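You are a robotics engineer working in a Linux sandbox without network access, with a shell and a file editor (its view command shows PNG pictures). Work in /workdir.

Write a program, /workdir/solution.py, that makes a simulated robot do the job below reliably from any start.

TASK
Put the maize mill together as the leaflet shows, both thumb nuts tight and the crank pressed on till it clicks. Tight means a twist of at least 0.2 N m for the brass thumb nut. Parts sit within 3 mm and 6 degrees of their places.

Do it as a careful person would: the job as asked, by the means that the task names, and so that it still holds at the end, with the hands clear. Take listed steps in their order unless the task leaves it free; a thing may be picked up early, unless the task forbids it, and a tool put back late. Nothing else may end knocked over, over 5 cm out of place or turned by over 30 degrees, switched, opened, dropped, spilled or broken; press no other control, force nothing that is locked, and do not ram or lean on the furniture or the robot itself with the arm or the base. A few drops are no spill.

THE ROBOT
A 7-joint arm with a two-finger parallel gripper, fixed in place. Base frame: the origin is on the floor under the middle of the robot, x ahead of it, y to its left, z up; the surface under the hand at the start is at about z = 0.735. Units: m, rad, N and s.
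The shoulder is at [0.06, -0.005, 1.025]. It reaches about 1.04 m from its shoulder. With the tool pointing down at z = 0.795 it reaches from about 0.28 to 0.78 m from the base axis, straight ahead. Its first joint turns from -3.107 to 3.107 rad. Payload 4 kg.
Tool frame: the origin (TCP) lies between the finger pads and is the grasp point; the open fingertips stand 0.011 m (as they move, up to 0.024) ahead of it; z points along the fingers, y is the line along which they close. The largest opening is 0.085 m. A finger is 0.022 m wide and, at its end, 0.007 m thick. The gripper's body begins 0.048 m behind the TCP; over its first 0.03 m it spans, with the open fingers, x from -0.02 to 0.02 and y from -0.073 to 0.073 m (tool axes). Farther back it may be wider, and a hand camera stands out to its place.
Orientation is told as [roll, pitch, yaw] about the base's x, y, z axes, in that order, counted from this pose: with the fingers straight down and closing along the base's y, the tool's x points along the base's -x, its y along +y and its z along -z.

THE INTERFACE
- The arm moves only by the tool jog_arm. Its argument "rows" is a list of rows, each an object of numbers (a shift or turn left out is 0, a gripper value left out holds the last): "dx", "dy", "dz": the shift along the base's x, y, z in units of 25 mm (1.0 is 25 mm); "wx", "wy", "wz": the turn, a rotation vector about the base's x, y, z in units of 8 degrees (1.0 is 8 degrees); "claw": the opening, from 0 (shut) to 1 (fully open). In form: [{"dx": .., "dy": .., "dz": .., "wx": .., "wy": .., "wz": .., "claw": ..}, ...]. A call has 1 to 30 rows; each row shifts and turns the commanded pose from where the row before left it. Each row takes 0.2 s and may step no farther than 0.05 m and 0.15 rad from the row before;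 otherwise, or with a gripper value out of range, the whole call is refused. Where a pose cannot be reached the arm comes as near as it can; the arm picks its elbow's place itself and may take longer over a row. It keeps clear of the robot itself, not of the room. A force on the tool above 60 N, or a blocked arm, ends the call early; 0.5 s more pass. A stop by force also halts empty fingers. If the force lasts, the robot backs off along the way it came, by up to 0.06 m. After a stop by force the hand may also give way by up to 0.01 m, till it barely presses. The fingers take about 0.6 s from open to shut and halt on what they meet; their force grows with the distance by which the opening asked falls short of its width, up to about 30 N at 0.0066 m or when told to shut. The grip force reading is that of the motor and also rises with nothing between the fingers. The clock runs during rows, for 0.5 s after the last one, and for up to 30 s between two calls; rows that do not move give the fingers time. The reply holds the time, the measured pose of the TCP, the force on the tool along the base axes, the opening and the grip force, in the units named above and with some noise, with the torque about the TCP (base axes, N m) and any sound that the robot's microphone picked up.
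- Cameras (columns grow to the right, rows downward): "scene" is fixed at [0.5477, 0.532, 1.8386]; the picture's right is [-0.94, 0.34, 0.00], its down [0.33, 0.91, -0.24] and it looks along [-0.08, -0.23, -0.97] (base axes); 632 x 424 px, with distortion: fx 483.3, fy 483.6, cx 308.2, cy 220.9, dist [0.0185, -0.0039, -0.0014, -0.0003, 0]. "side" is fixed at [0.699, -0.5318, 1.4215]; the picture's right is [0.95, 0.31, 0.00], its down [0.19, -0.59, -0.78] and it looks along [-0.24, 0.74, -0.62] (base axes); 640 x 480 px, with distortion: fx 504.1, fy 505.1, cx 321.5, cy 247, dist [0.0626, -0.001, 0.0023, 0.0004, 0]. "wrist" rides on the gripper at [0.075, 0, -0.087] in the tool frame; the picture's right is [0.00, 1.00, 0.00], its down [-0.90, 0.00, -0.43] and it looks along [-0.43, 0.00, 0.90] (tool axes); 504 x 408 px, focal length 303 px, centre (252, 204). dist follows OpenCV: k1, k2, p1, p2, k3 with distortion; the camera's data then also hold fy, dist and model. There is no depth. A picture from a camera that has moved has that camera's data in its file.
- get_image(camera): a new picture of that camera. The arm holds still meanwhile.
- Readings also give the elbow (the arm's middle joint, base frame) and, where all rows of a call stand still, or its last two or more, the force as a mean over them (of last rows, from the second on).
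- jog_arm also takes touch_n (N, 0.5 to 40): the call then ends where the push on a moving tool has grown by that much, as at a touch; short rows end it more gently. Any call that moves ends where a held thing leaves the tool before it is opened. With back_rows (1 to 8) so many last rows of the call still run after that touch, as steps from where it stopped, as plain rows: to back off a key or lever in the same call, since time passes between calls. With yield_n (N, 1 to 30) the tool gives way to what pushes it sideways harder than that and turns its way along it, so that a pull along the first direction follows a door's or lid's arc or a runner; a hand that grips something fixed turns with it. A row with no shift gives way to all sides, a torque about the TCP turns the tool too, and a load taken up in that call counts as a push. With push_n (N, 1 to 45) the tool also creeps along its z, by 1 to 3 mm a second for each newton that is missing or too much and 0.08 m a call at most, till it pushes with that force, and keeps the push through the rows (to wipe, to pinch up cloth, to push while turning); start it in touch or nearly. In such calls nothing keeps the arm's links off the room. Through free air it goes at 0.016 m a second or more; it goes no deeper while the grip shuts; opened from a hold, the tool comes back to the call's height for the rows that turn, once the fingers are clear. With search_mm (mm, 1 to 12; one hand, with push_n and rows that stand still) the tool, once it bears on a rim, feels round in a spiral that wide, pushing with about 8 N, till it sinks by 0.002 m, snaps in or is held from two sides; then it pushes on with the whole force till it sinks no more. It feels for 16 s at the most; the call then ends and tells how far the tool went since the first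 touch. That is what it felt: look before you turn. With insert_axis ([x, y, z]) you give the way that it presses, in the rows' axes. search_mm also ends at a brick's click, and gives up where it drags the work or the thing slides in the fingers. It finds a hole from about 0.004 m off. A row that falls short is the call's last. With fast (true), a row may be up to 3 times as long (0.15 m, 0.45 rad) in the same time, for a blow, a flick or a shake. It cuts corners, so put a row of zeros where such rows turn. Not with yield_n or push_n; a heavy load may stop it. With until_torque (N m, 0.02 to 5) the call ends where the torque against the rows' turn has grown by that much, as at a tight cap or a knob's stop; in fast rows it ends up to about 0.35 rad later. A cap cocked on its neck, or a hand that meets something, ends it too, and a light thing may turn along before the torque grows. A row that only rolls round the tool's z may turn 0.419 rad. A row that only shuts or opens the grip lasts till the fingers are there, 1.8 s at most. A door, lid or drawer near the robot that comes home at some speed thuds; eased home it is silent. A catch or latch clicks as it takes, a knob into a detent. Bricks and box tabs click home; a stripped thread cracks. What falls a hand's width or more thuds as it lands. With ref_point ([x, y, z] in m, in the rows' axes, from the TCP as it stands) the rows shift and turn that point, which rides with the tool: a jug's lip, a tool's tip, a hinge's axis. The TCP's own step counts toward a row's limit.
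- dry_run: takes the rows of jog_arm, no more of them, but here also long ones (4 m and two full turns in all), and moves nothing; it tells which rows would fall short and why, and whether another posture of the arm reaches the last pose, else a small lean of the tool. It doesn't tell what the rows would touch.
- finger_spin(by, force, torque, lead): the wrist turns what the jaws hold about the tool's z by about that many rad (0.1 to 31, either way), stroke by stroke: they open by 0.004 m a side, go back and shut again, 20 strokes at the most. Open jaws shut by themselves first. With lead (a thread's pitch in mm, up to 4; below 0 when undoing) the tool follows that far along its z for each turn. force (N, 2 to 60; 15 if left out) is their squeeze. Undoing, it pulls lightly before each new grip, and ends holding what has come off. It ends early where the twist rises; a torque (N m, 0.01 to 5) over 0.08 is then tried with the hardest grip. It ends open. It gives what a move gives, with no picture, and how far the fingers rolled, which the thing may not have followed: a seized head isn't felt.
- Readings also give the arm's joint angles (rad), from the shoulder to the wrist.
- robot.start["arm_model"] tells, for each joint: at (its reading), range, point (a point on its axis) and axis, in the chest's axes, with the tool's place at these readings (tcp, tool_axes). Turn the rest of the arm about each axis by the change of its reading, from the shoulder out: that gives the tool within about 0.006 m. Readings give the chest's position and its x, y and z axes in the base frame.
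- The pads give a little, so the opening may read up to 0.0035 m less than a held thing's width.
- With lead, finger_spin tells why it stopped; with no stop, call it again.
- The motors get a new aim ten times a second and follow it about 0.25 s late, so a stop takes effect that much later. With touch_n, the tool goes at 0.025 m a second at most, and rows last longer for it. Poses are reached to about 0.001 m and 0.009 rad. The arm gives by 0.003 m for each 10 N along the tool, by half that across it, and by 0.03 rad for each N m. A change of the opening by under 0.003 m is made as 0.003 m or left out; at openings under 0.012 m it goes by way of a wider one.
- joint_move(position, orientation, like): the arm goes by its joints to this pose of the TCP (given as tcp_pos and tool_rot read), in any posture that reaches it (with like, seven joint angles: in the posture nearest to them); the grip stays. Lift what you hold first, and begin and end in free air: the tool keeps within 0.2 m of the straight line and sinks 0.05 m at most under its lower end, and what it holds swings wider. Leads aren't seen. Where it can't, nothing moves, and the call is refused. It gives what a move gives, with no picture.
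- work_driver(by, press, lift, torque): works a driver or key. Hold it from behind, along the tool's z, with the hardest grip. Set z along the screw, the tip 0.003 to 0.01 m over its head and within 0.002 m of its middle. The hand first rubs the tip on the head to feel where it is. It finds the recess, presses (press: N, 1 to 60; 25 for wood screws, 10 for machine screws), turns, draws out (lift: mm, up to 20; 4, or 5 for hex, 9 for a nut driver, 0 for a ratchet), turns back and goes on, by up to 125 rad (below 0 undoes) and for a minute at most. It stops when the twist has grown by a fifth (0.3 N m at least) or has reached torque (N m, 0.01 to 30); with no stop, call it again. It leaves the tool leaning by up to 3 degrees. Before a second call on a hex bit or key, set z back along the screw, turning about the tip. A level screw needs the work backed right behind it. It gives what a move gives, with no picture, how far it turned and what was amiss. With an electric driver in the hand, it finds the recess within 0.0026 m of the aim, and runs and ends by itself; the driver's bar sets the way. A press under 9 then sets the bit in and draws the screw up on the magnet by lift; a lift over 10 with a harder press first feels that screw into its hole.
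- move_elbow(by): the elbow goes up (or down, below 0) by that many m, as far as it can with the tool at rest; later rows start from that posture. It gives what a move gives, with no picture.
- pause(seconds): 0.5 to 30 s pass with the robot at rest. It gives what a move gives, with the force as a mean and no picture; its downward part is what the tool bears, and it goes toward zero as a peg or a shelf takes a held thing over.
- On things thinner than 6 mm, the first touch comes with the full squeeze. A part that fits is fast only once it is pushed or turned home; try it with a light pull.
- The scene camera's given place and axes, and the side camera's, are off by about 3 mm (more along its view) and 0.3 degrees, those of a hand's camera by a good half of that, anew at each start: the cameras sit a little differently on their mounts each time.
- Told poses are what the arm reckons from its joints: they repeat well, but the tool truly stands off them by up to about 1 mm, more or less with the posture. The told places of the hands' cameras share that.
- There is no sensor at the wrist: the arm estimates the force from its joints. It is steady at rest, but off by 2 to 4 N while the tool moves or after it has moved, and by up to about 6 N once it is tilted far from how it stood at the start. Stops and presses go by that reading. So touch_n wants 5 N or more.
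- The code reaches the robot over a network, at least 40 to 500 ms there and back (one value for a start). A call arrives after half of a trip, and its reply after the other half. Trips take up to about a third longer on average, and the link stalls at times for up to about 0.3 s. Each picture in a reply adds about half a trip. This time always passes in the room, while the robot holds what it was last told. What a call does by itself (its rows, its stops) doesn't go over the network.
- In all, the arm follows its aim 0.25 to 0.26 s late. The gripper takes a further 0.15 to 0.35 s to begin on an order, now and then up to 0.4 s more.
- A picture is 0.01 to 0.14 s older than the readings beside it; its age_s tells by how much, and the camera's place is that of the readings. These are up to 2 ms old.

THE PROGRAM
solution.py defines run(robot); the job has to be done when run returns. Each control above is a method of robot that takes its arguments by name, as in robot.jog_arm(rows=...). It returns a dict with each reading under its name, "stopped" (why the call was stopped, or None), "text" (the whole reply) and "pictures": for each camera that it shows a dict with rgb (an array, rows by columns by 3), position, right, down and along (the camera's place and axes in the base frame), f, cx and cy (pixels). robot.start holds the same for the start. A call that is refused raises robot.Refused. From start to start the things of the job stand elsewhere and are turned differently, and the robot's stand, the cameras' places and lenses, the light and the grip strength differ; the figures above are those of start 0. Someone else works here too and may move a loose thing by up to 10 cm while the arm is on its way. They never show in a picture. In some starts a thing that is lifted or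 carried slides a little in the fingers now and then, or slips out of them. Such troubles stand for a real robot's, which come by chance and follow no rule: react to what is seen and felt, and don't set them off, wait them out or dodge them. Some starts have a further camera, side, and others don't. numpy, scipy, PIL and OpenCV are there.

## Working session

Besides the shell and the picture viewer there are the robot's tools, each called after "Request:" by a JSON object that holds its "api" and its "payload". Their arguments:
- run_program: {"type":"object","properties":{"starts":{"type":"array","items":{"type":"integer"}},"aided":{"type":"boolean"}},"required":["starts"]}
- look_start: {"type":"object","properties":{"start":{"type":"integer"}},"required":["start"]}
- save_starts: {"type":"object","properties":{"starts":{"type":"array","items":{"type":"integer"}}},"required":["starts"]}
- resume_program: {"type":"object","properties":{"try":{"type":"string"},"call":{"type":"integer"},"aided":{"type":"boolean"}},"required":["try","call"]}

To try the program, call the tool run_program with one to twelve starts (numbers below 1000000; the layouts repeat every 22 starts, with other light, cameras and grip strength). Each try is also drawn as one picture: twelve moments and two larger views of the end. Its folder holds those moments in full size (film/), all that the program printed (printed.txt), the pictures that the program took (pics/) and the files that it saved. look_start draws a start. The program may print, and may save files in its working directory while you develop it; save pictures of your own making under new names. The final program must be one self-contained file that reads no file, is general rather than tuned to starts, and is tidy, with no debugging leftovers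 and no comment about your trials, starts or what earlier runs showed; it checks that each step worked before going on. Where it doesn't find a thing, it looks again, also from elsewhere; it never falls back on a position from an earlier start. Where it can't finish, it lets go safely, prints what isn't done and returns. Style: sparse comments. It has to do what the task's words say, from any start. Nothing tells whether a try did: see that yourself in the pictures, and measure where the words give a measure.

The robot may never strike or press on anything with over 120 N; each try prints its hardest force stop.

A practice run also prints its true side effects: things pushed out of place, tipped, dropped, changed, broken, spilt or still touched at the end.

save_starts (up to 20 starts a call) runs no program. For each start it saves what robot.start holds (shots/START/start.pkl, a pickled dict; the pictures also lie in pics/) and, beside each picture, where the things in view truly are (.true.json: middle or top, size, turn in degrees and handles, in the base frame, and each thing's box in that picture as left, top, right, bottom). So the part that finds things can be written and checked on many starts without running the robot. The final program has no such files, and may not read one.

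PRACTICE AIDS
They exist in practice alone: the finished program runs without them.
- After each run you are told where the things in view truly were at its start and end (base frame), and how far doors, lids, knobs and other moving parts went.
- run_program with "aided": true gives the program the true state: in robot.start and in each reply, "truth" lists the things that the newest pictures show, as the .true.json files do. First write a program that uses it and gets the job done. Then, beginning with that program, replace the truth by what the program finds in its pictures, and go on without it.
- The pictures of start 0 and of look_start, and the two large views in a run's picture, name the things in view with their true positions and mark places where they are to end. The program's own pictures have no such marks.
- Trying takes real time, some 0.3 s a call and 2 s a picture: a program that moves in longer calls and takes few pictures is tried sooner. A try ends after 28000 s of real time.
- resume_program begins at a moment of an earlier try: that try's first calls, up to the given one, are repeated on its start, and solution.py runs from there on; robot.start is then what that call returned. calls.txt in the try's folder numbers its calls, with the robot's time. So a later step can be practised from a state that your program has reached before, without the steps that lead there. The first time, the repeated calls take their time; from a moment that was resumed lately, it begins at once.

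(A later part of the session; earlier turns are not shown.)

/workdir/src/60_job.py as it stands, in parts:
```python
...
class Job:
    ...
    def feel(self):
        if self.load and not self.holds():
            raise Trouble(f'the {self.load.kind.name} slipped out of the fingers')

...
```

```bash
cd /workdir; mv stress stress.off; for r in 115 116 118 120 127 133 135 140 142 143 148 151; do echo "== $r $(grep -E '\] cpu' runs/020_start$r/notes.txt)"; grep -E 'DROP|TROUBLE|UNWIND|PRELUDE failed|GIVEN|MISSED|searched|Error' runs/020_start$r/notes.txt | awk '!/is to be seen/ || c++<1' | sed 's/  */ /g; s/TROUBLE the//; s/ out of the fingers//' | cut -c1-105 | head -16; done
```

```text
== 115 [830] cpu 192.02
[44] PRELUDE failed the ring slipped
[393]  cone slipped
[754]  crank slipped
[760] DROP at row 15 [0.5133, 0.3293, 0.9975]
[760]  arm was stopped on its way
== 116 [1124] cpu 382.78
[165]  short pillar slipped
[276] DROP at row 12 [0.6046, 0.0914, 0.8866]
[276]  short pillar slipped
[562] DROP at row 5 [0.4215, -0.1403, 0.8559]
[562]  hopper slipped
[606] DROP at row 7 [0.4105, -0.1079, 1.0001]
[606]  hopper slipped
[806]  bridge slipped
[850] DROP at row 3 [0.5036, -0.1169, 0.9027]
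[850]  bridge slipped
== 118 [1271] cpu 442.13
[26] UNWIND [ 1.18 0.78 -0.71 2.35 2.27 0.98 -2.54] [ 1.69 0.63 0. 2.35 -0.56 -0.64 0.12]
[32] UNWIND [ 0.93 0.77 -0.63 2.45 2.6 0.92 -2.61] [ 1.38 0.65 0. 2.45 -0.17 -0.75 0. ]
[51] UNWIND [ 1.99 0.76 0.29 2.07 -1.47 -0.48 3.06] [ 1.78 0.75 0. 2.05 1.69 0.66 -0.03]
[54] PRELUDE failed the arm fell short
[55] UNWIND [ 1.99 0.75 0.29 2.08 -1.46 -0.47 3.05] [ 1.78 0.74 0. 2.06 1.69 0.66 -0.03]
[59] UNWIND [ 1.99 0.75 0.29 2.08 -1.46 -0.47 3.05] [ 1.78 0.74 0. 2.06 1.69 0.66 -0.03]
[64] UNWIND [ 1.99 0.75 0.29 2.08 -1.46 -0.47 3.05] [ 1.78 0.74 0. 2.06 1.7 0.66 -0.04]
[69] UNWIND [ 1.99 0.75 0.29 2.08 -1.46 -0.47 3.05] [ 1.78 0.74 0. 2.06 1.7 0.66 -0.04]
[74] UNWIND [ 1.99 0.75 0.29 2.08 -1.46 -0.47 3.05] [ 1.78 0.75 0. 2.06 1.7 0.66 -0.04]
[79] UNWIND [ 1.99 0.75 0.29 2.08 -1.46 -0.47 3.05] [ 1.78 0.75 0. 2.06 1.7 0.66 -0.04]
[84] UNWIND [ 1.99 0.75 0.29 2.08 -1.46 -0.47 3.05] [ 1.78 0.75 0. 2.06 1.7 0.66 -0.04]
[89] UNWIND [ 1.99 0.75 0.29 2.08 -1.46 -0.47 3.05] [ 1.78 0.75 0. 2.06 1.7 0.66 -0.04]
[94] UNWIND [ 1.99 0.75 0.29 2.08 -1.46 -0.47 3.05] [ 1.78 0.75 0. 2.06 1.7 0.66 -0.04]
[99] UNWIND [ 1.99 0.75 0.29 2.08 -1.46 -0.47 3.05] [ 1.78 0.75 0. 2.06 1.7 0.66 -0.04]
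[104] UNWIND [ 1.99 0.75 0.29 2.08 -1.46 -0.47 3.05] [ 1.78 0.75 0. 2.06 1.7 0.66 -0.04]
[109] UNWIND [ 1.99 0.75 0.29 2.08 -1.46 -0.47 3.05] [ 1.78 0.75 0. 2.06 1.7 0.66 -0.04]
== 120 [1441] cpu 361.26
[202] DROP at row 6 [0.4433, 0.468, 1.0138]
[202]  short pillar slipped
[246] DROP at row 14 [0.3201, 0.4667, 0.8196]
[246]  short pillar slipped
[291] DROP at row 4 [0.3032, 0.4325, 0.8238]
[291]  short pillar slipped
[337] DROP at row 4 [0.3041, 0.4077, 0.8261]
[337]  short pillar slipped
[383] UNWIND [ 1.13 1.02 -0.76 2.14 -1.53 -1.6 3.06] [ 1.66 0.82 0. 2.15 1.43 0.99 -0.04]
[386]  arm fell short
[387] UNWIND [ 0.71 0.68 -1.55 1.85 -1.74 -2.05 3.06] [1.68 0.2 0. 1.87 1.03 1.34 0.19]
[391] UNWIND [ 1.13 1.04 -1.22 0.69 -2.16 -1.77 2.15] [ 1.42 0.86 0. 0.68 0. 1.6 -0.64]
[396] UNWIND [ 0.66 0.84 -1.13 1.16 -2.4 -1.55 2.29] [ 1.16 0.6 0. 1.17 0. 1.37 -0.37]
[401] UNWIND [ 0.23 0.8 -1.22 1.31 -2.4 -1.51 2.56] [ 0.82 0.51 0. 1.33 0. 1.3 -0.04]
[406] UNWIND [-0.05 0.86 -1.22 1.19 -2.35 -1.57 2.92] [0.48 0.57 0. 1.22 0. 1.34 0.3 ]
[411] UNWIND [-0.12 1.26 -1.94 0.91 -1.61 -2.05 3.06] [0.26 0.72 0. 0.94 0. 1.48 0.51]
== 127 [973] cpu 203.56
[258] DROP at row 10 [0.6186, 0.0952, 0.9786]
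[258]  chamber slipped
[551] DROP at row 4 [0.5326, 0.2093, 0.9922]
[551]  long pillar slipped
[592] DROP at row 4 [0.5103, 0.1706, 1.0225]
[592]  long pillar slipped
[829] DROP at row 3 [0.566, -0.017, 0.9009]
[829]  nut slipped
== 133 [1390] cpu 452.82
[39] PRELUDE failed the ring slipped
[379]  cone slipped
[446] DROP at row 14 [0.5019, 0.2763, 0.9395]
[446]  cone slipped
[479] UNWIND [-0.1 0.28 -0.22 1.71 0.04 1.33 3.02] [ 0.08 0.27 0. 1.72 -0.02 1.33 3.07]
[686] TROUBLE no long pillar is to be seen
[716] UNWIND [ 0.31 0.21 0.21 1.8 -0.07 1.31 3.07] [ 0.16 0.21 0. 1.8 -0.03 1.3 3. ]
[857]  nut is not where it was
[940] DROP at row 11 [0.5759, 0.1734, 0.9989]
[940]  nut slipped
[1042]  nut is not where it was
[1072] UNWIND [-0.23 0.2 -0.34 1.82 0.04 1.31 3.02] [ 0.07 0.17 0. 1.84 -0.02 1.3 3.08]
[1146]  nut is not where it was
[1223] UNWIND [ 0.11 0.23 0.18 1.77 -0.04 1.31 -3.06] [-0.02 0.22 0. 1.78 -0.01 1.31 -3.12]
[1369] UNWIND [ 0.05 0.3 0.12 1.68 -0.04 1.33 -3.06] [-0.03 0.29 0. 1.69 -0.01 1.33 -3.11]
== 135 [843] cpu 181.42
[549] DROP at row 11 [0.4945, 0.0527, 0.9893]
[549]  nut slipped
[667] DROP at row 10 [0.4403, -0.1338, 0.797]
[667]  nut slipped
[749]  crank is not where it was
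== 140 [170] cpu 240.71
[26] UNWIND [ 1.15 0.8 -0.76 2.35 2.27 1. -2.51] [ 1.7 0.63 0. 2.36 -0.56 -0.65 0.11]
[32] UNWIND [ 0.89 0.79 -0.67 2.45 2.58 0.93 -2.57] [ 1.4 0.65 0. 2.46 -0.18 -0.75 0. ]
[48] UNWIND [ 2.01 0.74 0.33 2.09 -1.45 -0.43 3.04] [ 1.78 0.72 0. 2.07 1.68 0.65 -0.03]
[51] PRELUDE failed the arm fell short
[52] UNWIND [ 2.01 0.73 0.33 2.09 -1.45 -0.43 3.05] [ 1.78 0.72 0. 2.07 1.68 0.65 -0.03]
[56] UNWIND [ 2.01 0.74 0.33 2.09 -1.45 -0.43 3.04] [ 1.78 0.72 0. 2.07 1.68 0.65 -0.03]
[61] UNWIND [ 2.01 0.73 0.33 2.09 -1.45 -0.43 3.05] [ 1.78 0.72 0. 2.07 1.68 0.65 -0.03]
[66] UNWIND [ 2.01 0.73 0.33 2.09 -1.45 -0.43 3.05] [ 1.78 0.72 0. 2.07 1.68 0.65 -0.03]
[72] UNWIND [ 2.01 0.73 0.33 2.09 -1.45 -0.43 3.05] [ 1.78 0.72 0. 2.07 1.68 0.65 -0.03]
[78] UNWIND [ 2.01 0.73 0.33 2.09 -1.45 -0.43 3.05] [ 1.78 0.72 0. 2.07 1.68 0.65 -0.03]
[84] UNWIND [ 2. 0.7 0.37 2.11 -1.49 -0.39 3.05] [ 1.75 0.68 0. 2.09 1.65 0.63 -0.03]
[89] UNWIND [ 2.02 0.7 0.4 2.11 -1.49 -0.38 3.05] [ 1.75 0.68 0. 2.09 1.65 0.63 -0.03]
[94] UNWIND [ 2.02 0.7 0.4 2.11 -1.49 -0.38 3.05] [ 1.75 0.68 0. 2.09 1.65 0.63 -0.03]
[99] UNWIND [ 2.02 0.7 0.4 2.11 -1.49 -0.38 3.05] [ 1.75 0.68 0. 2.09 1.65 0.63 -0.03]
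[104] UNWIND [ 2.02 0.7 0.4 2.11 -1.49 -0.38 3.05] [ 1.75 0.68 0. 2.09 1.65 0.63 -0.03]
[109] UNWIND [ 2.02 0.7 0.4 2.11 -1.49 -0.38 3.05] [ 1.75 0.68 0. 2.09 1.65 0.63 -0.03]
== 142 [1003] cpu 224.93
[246] DROP at row 6 [0.3589, 0.5544, 0.9691]
[246]  chamber slipped
[553] DROP at row 4 [0.3304, 0.4804, 0.9916]
[553]  long pillar slipped
[600]  long pillar slipped
[769] DROP at row 10 [0.3742, 0.3819, 0.9502]
[769]  nut slipped
[849] searched 190.49
[917] searched 189.84
== 143 [786] cpu 262.72
[330] DROP at row 10 [0.5479, 0.3925, 1.0134]
[330]  spindle slipped
[380] TROUBLE no spindle is to be seen
[553] UNWIND [ 1.32 0.53 0.35 1.33 -0.21 1.48 2.98] [ 1.12 0.54 0. 1.31 -0.05 1.47 2.84]
[622] UNWIND [ 1.1 0.94 0.31 0.53 -0.26 1.69 3.01] [ 1.02 0.96 0. 0.47 -0. 1.7 2.93]
[755] UNWIND [ 1.07 0.67 0.12 1.08 -0.11 1.58 2.98] [ 1.02 0.68 0. 1.05 -0.04 1.58 2.93]
[776] UNWIND [ 1.12 1.02 0.45 0.37 -0.39 1.79 2.99] [ 1.05 1.04 0. 0.3 -0. 1.8 2.91]
== 148 [1129] cpu 431.66
[708]  nut slipped
[816] DROP at row 14 [0.6511, -0.0301, 0.9977]
[816]  nut slipped
[855]  nut slipped
[919]  nut is not in the fingers
== 151 [798] cpu 295.12
[178] DROP at row 8 [0.4111, 0.3315, 1.0169]
[178]  short pillar slipped
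[231] UNWIND [ 1.52 0.75 -0.77 2.37 1.49 1.29 0.17] [2.06 0.58 0. 2.38 1.44 0.8 0.25]
[235]  arm fell short
[353] TROUBLE no short pillar is to be seen
[598]  short pillar is not where it was
[652]  short pillar is not where it was
```

```bash
cd /workdir && ls && wc -l src/*.py && cat build.sh && cat src/40_arm.py
```

```text
build.sh
dev.py
exp1.py
exp2.py
exp3.py
geo.py
jh.py
lib.py
mkworld.py
mont.py
near.py
nt.sh
o1.txt
o2.txt
pics
q.sh
runs
shots
show.py
slips.py
sol_keep.py
solution.py
src
src_bak1
src_bak2
src_bak3
src_bak4
st.py
start0
stress.off
summ.py
t1.py
t_all.py
t_board.py
t_ends.py
t_find.py
t_fing.py
t_foot.py
t_foot2.py
t_geo.py
t_geo2.py
t_hand.py
t_hold.py
t_lost.py
t_mc.py
t_null.py
t_nut.py
t_plan.py
t_tc.py
t_top.py
t_way.py
t_why.py
truth.py
tune.py
v
worlds
  253 src/10_geom.py
   38 src/20_parts.py
  161 src/25_kinds.py
  161 src/30_view.py
  300 src/35_find.py
  174 src/40_arm.py
  259 src/50_plan.py
  533 src/60_job.py
 1879 total
cat src/[0-6]*.py dev.py > solution.py && python -c "import solution"


# ---------------------------------------------------------------- the arm

HIGH = BOARD_TOP + 0.4


def tool_pose(reply):
    return pose(reply['tcp_pos'], Rotation.from_euler('xyz', reply['tool_rot']).as_matrix() @ DOWN)


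class Reach:
    """What the arm can do with its elbow up."""

    def __init__(self, start):
        model = start['arm_model']
        chest = pose(start['chest position'], np.array(start['chest axes']).T)
        self.shoulder, elbow, wrist = put(chest, model['point'])[[1, 3, 5]]
        self.upper, self.fore = norm(elbow - self.shoulder), norm(wrist - elbow)
        self.hand = norm(put(chest, model['tcp']) - wrist)
        self.limit = np.array(model['range'])[:, 1]
        self.near, self.far = (norm(self.upper * X + self.fore * level(a)) for a in (self.limit[3] - 0.02, 0.3))
        self.failed = []  # poses that the arm did not get to after all

    def wrist(self, T):
        return T[:3, 3] - self.hand * T[:3, 2] - self.shoulder

    def joints(self, T):
        w = self.wrist(T)
        d = np.clip(norm(w), self.near, self.far)
        bend = np.arccos((d * d - self.upper ** 2 - self.fore ** 2) / (2 * self.upper * self.fore))
        lift = np.arccos(w[2] / norm(w)) - np.arcsin(self.fore * np.sin(bend) / d)
        M = (turn(Z * heading(w)) @ turn(Y * (lift + bend))).T @ T[:3, :3] @ turn(Z * np.pi)
        q5, q6, q7 = -heading(M[:, 2]), np.arccos(np.clip(M[2, 2], -1, 1)), -np.arctan2(M[2, 1], -M[2, 0])
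        if abs(q5) > 2.0:
            q5, q6, q7 = wrap(q5 + np.pi), -q6, wrap(q7 + np.pi)
        return np.array([heading(w), lift, 0, bend, q5, q6, q7])

    def strain(self, T):
        """A cost that rises towards the limits, and is infinite beyond them."""
        d, q = norm(self.wrist(T)), self.joints(T)
        spare = np.array([(d - self.near) / 0.03, (self.far - d) / 0.02, (self.limit[5] - 0.08 - abs(q[5])) / 0.15,
                          (self.limit[6] - 0.2 - abs(q[6])) / 0.35])
        if spare.min() < 0 or any(norm((T - U)[:3, 3]) < 0.1 and norm((T - U)[:3, :3]) < 0.4 for U in self.failed):
            return np.inf
        return 2 * np.exp(-spare).sum() + np.exp(-max(q[5], 0) / 0.3) + 0.5 * (q[4] / 1.5) ** 2

    def drawn_in(self, T):
        """The pose, moved to or from the shoulder's axis as far as the arm's length asks."""
        w = self.wrist(T)
        least, most = (np.sqrt(max(d * d - w[2] ** 2, 0.15 ** 2)) for d in (self.near + MM, self.far - MM))
        r = norm(w[:2])
        return shifted(T, level(heading(w)) * (np.clip(r, least, most) - r))

    def facing(self, point, lean=25):
        """An easy pose of the tool at a point."""
        return pose(point, turn(Z * heading(point - self.shoulder)) @ turn(-lean * DEG * Y) @ turn(np.pi * Z) @ DOWN)

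    def attitude(self, T, q7):
        """The tool's lean and twist, as seen from the shoulder and unwound like the last joint."""
        R = turn(-Z * heading(T[:3, 3] - self.shoulder)) @ T[:3, :3]
        lean = swing(-Z, R[:, 2])
        twist = heading((lean.T @ R @ DOWN)[:, 0])
        return np.r_[turn_of(lean)[:2], q7 - np.pi + wrap(twist - q7 + np.pi)]

    def between(self, A, q7, B):
        """Poses from A to B that keep the last joint off its stop."""
        a, b = self.attitude(A, q7), self.attitude(B, self.joints(B)[6])
        n = int(max(norm(B[:3, 3] - A[:3, 3]) / 0.025, norm(b - a) / 0.2)) + 1
        path = []
        for t in np.linspace(0, 1, n + 1):
            p, c = A[:3, 3] + t * (B[:3, 3] - A[:3, 3]), a + t * (b - a)
            path.append(pose(p, turn(Z * heading(p - self.shoulder)) @ turn(c * [1, 1, 0]) @ turn(Z * c[2]) @ DOWN))
        return path


class Arm:
    """The robot's controls. Rows count from the commanded pose, which is kept in aim."""

    def __init__(self, robot):
        self.robot, self.reach, self.mount = robot, Reach(robot.start), MOUNT
        self.offset = np.zeros(3)  # between the readings and the places told with the pictures
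        self.clicked = False
        self.read(robot.start)
        self.aim = self.at

    def read(self, reply):
        self.reply, self.at = reply, shifted(tool_pose(reply), self.offset)
        self.gap, self.q = reply['finger_gap'], np.array(reply['joint angles'])
        self.force = np.array(reply.get('mean force', reply['force']))
        self.listen(reply)

    def listen(self, reply):
        self.clicked |= bool(re.search(r'heard:.*(snap|click)', reply['text']))

    def call(self, control, **arguments):
        """A control that moves the arm by itself."""
        self.read(getattr(self.robot, control)(**arguments))
        self.aim = self.at
        note(control, {k: v for k, v in arguments.items() if k != 'rows'}, self.force, self.gap / MM, [l for l in self.reply['text'].split('\n') if not l.startswith(('clock', 'tcp', 'tool_r', 'force', 'mean f', 'finger_g', 'joint', 'elbow', 'chest'))])  #D
        return self.reply['stopped'] or ''

    def jog(self, path, step=0.04, rest=0, **how):
        """Runs through the poses; tells whether it got to the end."""
        rows, ends, a = [], [], self.aim
        for b in path:
            shift, spin = b[:3, 3] - a[:3, 3], turn_of(b[:3, :3] @ a[:3, :3].T)
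            n = int(max(norm(shift) / step, norm(spin) / 0.14) * 0.999) + 1
            row = np.r_[shift / 0.025, spin / (8 * DEG)] / n
            rows += [dict(zip(('dx', 'dy', 'dz', 'wx', 'wy', 'wz'), row.round(6).tolist()))] * n
            ends += [pose(a[:3, 3] + shift * t, turn(spin * t) @ a[:3, :3]) for t in np.arange(1, n + 1) / n]
            a = b
        rows, ends = rows + [{}] * rest, ends + [a] * rest
        for i in range(0, len(rows), 30):
            self.read(self.robot.jog_arm(rows=rows[i:i + 30], **how))
            self.aim = ends[i:i + 30][-1]
            if self.reply['stopped'] or 'out of reach' in self.reply['text']:
                note('  halted', (self.reply['stopped'] or 'reach')[:50], self.force, self.q, (self.at - self.aim)[:3, 3] / MM)  #D
                self.aim = self.at
                return False
        if 'push_n' in how or 'yield_n' in how:
            self.aim = self.at
        return True

    def tangled(self):
        """Whether a turning joint is near its stop, or the wrist is bent the wrong way."""
        return (self.reach.limit - np.abs(self.q))[::2].min() < 0.1 or self.q[5] * self.reach.joints(self.at)[5] < -0.6

    def unwind(self):
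        """Rises well over everything and takes the usual posture there."""
        reach = self.reach
        rolled = self.aim @ pose(R=turn(Z * self.q[6] / 4))
        self.jog([reach.drawn_in(shifted(rolled, Z * (HIGH - rolled[2, 3])))], 0.02)
        spot = reach.shoulder * [1, 1, 0] + 0.42 * level(heading(self.aim[:3, 3] - reach.shoulder)) + HIGH * Z
        self.jog([reach.drawn_in(pose(spot, self.aim[:3, :3]))], 0.02, touch_n=10)
        for lean in (35, 50, 20, 0) if self.at[2, 3] > HIGH - 0.03 else ():
            T = reach.facing(spot, lean)
            with contextlib.suppress(self.robot.Refused):
                self.call('joint_move', position=spot.tolist(), like=reach.joints(T).tolist(),
                          orientation=Rotation.from_matrix(T[:3, :3] @ DOWN).as_euler('xyz').tolist())
                return

    def settle(self, T, point=0 * X, within=0.5 * MM):
        """In free air: brings the measured pose to T, above all a point given in the tool's frame."""
        for k in range(4):
            spin = turn_of(T[:3, :3] @ self.at[:3, :3].T)
            off = put(T, point) - put(self.at, point)
            askew = k < 2 and norm(spin) > 0.007
            if not askew and norm(off * [1, 1, 0.5]) < within:
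                break
            goal = shifted(self.aim, off if norm(off) > MM else 0.7 * off)
            if not self.jog([turned(goal, turn(spin), put(goal, point)) if askew else goal], 0.01):
                raise Trouble('the arm was stopped while lining up')
        note('  settled', k, off / MM, spin * 1000)  #D

    def open(self, gap):
        self.read(self.robot.jog_arm(rows=[{'claw': float(np.clip(gap / FULL_GAP, 0, 1))}]))

    def look(self):
        reply = self.robot.get_image(camera='wrist')
        self.listen(reply)
        view = View(reply['pictures']['wrist'], self.gap)
        view.id = len(LOG) - 1  #D
        self.at = view.camera @ inv(MOUNT)
        self.offset += 0.6 * (self.at[:3, 3] - self.reply['tcp_pos'] - self.offset)
        return view.from_camera(self.at @ self.mount, self.at)

    def calibrate(self, views):
        """Finds how the camera sits on the hand, from the open fingers in these views."""
        found = fit(PadOutline(), np.eye(4), [v.from_camera(MOUNT, None) for v in views], [2, 2, 2, 0.15, 0.15, 0.15],
                    reaches=(6, 4, 3, 2, 1.3, 1))
        note('mount', found.score, found.T[:3, 3] / MM, turn_of(found.T[:3, :3]) / DEG)  #D
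        self.mount = inv(found.T) @ MOUNT
        return [v.from_camera(v.tool @ self.mount, v.tool) for v in views]
```

```bash
cd /workdir && cat jh.py nt.sh q.sh && python jh.py 020_start140 40 75
```

```text
from lib import *
np.set_printoptions(precision=2,suppress=True,linewidth=200)
run,a,b=sys.argv[1],int(sys.argv[2]),int(sys.argv[3]); d=loadlog(run); R=Reach(d['log'][0][2])
for i,(n,k,r) in enumerate(d['log']):
    if a<=i<=b and 'joint angles' in r and (n!='jog_arm' or len(k['rows'])>2):
        T=tool_pose(r); w=R.wrist(T); print(i,n[:3],len(k.get('rows',())),T[:3,3],'lean',round(180-tilt(T)/DEG),'wr %.2f %.2f'%(norm(w[:2]),w[2]),'q',np.array(r['joint angles']),'nom',R.joints(T),'elb %.2f'%r['elbow'][2])
# usage: nt.sh run [from-call] [to-call]
grep -v -e cand -e "] found" -e glance -e " still " -e " slid " runs/$1/notes.txt | awk -v a=${2:-0} -v b=${3:-99999} -F'[][]' '!/^\[/ || ($2>=a && $2<=b)' | sed 's/  */ /g' | cut -c1-${W:-200}
for r in "$@"; do echo "== $r $(grep -c PLAN runs/$r/notes.txt) plans; $(grep -E '\] cpu' runs/$r/notes.txt)"; grep -E 'TROUBLE|GIVEN|SOUND|searched|Traceback|Error' runs/$r/notes.txt | cut -c1-${W:-120}; done
43 jog 8 [0.16 0.53 0.78] lean 45 wr 0.32 -0.03 q [ 1.48  0.83 -0.02  2.28 -0.3  -0.75  0.04] nom [ 1.51  0.83  0.    2.27 -0.31 -0.74  0.02] elb 1.31
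45 jog 5 [0.16 0.53 0.8 ] lean 45 wr 0.32 -0.01 q [ 1.48  0.77 -0.02  2.28 -0.32 -0.7   0.07] nom [ 1.52  0.77  0.    2.27 -0.33 -0.69  0.05] elb 1.33
48 jog 30 [0.14 0.52 0.82] lean 43 wr 0.39 0.02 q [ 2.01  0.74  0.33  2.09 -1.45 -0.43  3.04] nom [ 1.79  0.72  0.    2.07  1.68  0.65 -0.03] elb 1.34
49 jog 17 [0.14 0.52 0.82] lean 43 wr 0.39 0.02 q [ 2.01  0.74  0.33  2.09 -1.45 -0.43  3.04] nom [ 1.79  0.72  0.    2.07  1.68  0.65 -0.03] elb 1.34
50 jog 17 [0.14 0.52 0.82] lean 43 wr 0.39 0.02 q [ 2.01  0.74  0.33  2.09 -1.45 -0.43  3.04] nom [ 1.79  0.72  0.    2.07  1.68  0.65 -0.03] elb 1.34
51 jog 10 [0.14 0.52 0.82] lean 43 wr 0.39 0.02 q [ 2.01  0.73  0.33  2.09 -1.45 -0.43  3.05] nom [ 1.79  0.72  0.    2.07  1.68  0.65 -0.03] elb 1.34
52 jog 3 [0.14 0.52 0.82] lean 43 wr 0.39 0.02 q [ 2.01  0.73  0.33  2.09 -1.45 -0.43  3.05] nom [ 1.79  0.72  0.    2.07  1.68  0.65 -0.03] elb 1.34
53 jog 17 [0.14 0.52 0.82] lean 43 wr 0.39 0.02 q [ 2.01  0.73  0.33  2.09 -1.45 -0.43  3.05] nom [ 1.79  0.72  0.    2.07  1.68  0.65 -0.03] elb 1.34
54 jog 17 [0.14 0.52 0.82] lean 43 wr 0.39 0.02 q [ 2.01  0.73  0.33  2.09 -1.45 -0.43  3.05] nom [ 1.79  0.72  0.    2.07  1.68  0.65 -0.03] elb 1.34
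55 jog 3 [0.14 0.52 0.82] lean 43 wr 0.39 0.02 q [ 2.01  0.74  0.33  2.09 -1.45 -0.43  3.04] nom [ 1.79  0.72  0.    2.07  1.68  0.65 -0.03] elb 1.34
57 jog 17 [0.14 0.52 0.82] lean 43 wr 0.39 0.02 q [ 2.01  0.73  0.33  2.09 -1.45 -0.43  3.05] nom [ 1.79  0.72  0.    2.07  1.68  0.65 -0.03] elb 1.34
58 jog 17 [0.14 0.52 0.82] lean 43 wr 0.39 0.02 q [ 2.01  0.73  0.33  2.09 -1.45 -0.43  3.05] nom [ 1.79  0.72  0.    2.07  1.68  0.65 -0.03] elb 1.33
62 jog 17 [0.14 0.52 0.82] lean 43 wr 0.39 0.02 q [ 2.01  0.73  0.33  2.09 -1.45 -0.43  3.05] nom [ 1.79  0.72  0.    2.07  1.68  0.65 -0.03] elb 1.33
63 jog 17 [0.14 0.52 0.82] lean 43 wr 0.39 0.02 q [ 2.01  0.73  0.33  2.09 -1.45 -0.43  3.05] nom [ 1.79  0.72  0.    2.07  1.68  0.65 -0.03] elb 1.33
67 jog 17 [0.14 0.52 0.82] lean 43 wr 0.39 0.02 q [ 2.01  0.73  0.33  2.09 -1.45 -0.43  3.05] nom [ 1.79  0.72  0.    2.07  1.68  0.65 -0.03] elb 1.33
68 jog 17 [0.14 0.52 0.82] lean 43 wr 0.39 0.02 q [ 2.01  0.73  0.33  2.09 -1.45 -0.43  3.05] nom [ 1.79  0.72  0.    2.07  1.68  0.65 -0.03] elb 1.33
72 jog 23 [0.14 0.52 0.82] lean 43 wr 0.39 0.02 q [ 2.01  0.73  0.33  2.09 -1.45 -0.43  3.05] nom [ 1.79  0.72  0.    2.07  1.68  0.65 -0.03] elb 1.33
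73 jog 17 [0.14 0.52 0.82] lean 43 wr 0.39 0.02 q [ 2.01  0.73  0.33  2.09 -1.45 -0.43  3.05] nom [ 1.79  0.72  0.    2.07  1.68  0.65 -0.03] elb 1.33
74 jog 17 [0.14 0.52 0.82] lean 43 wr 0.39 0.02 q [ 2.01  0.73  0.33  2.09 -1.45 -0.43  3.05] nom [ 1.79  0.72  0.    2.07  1.68  0.65 -0.03] elb 1.33
```

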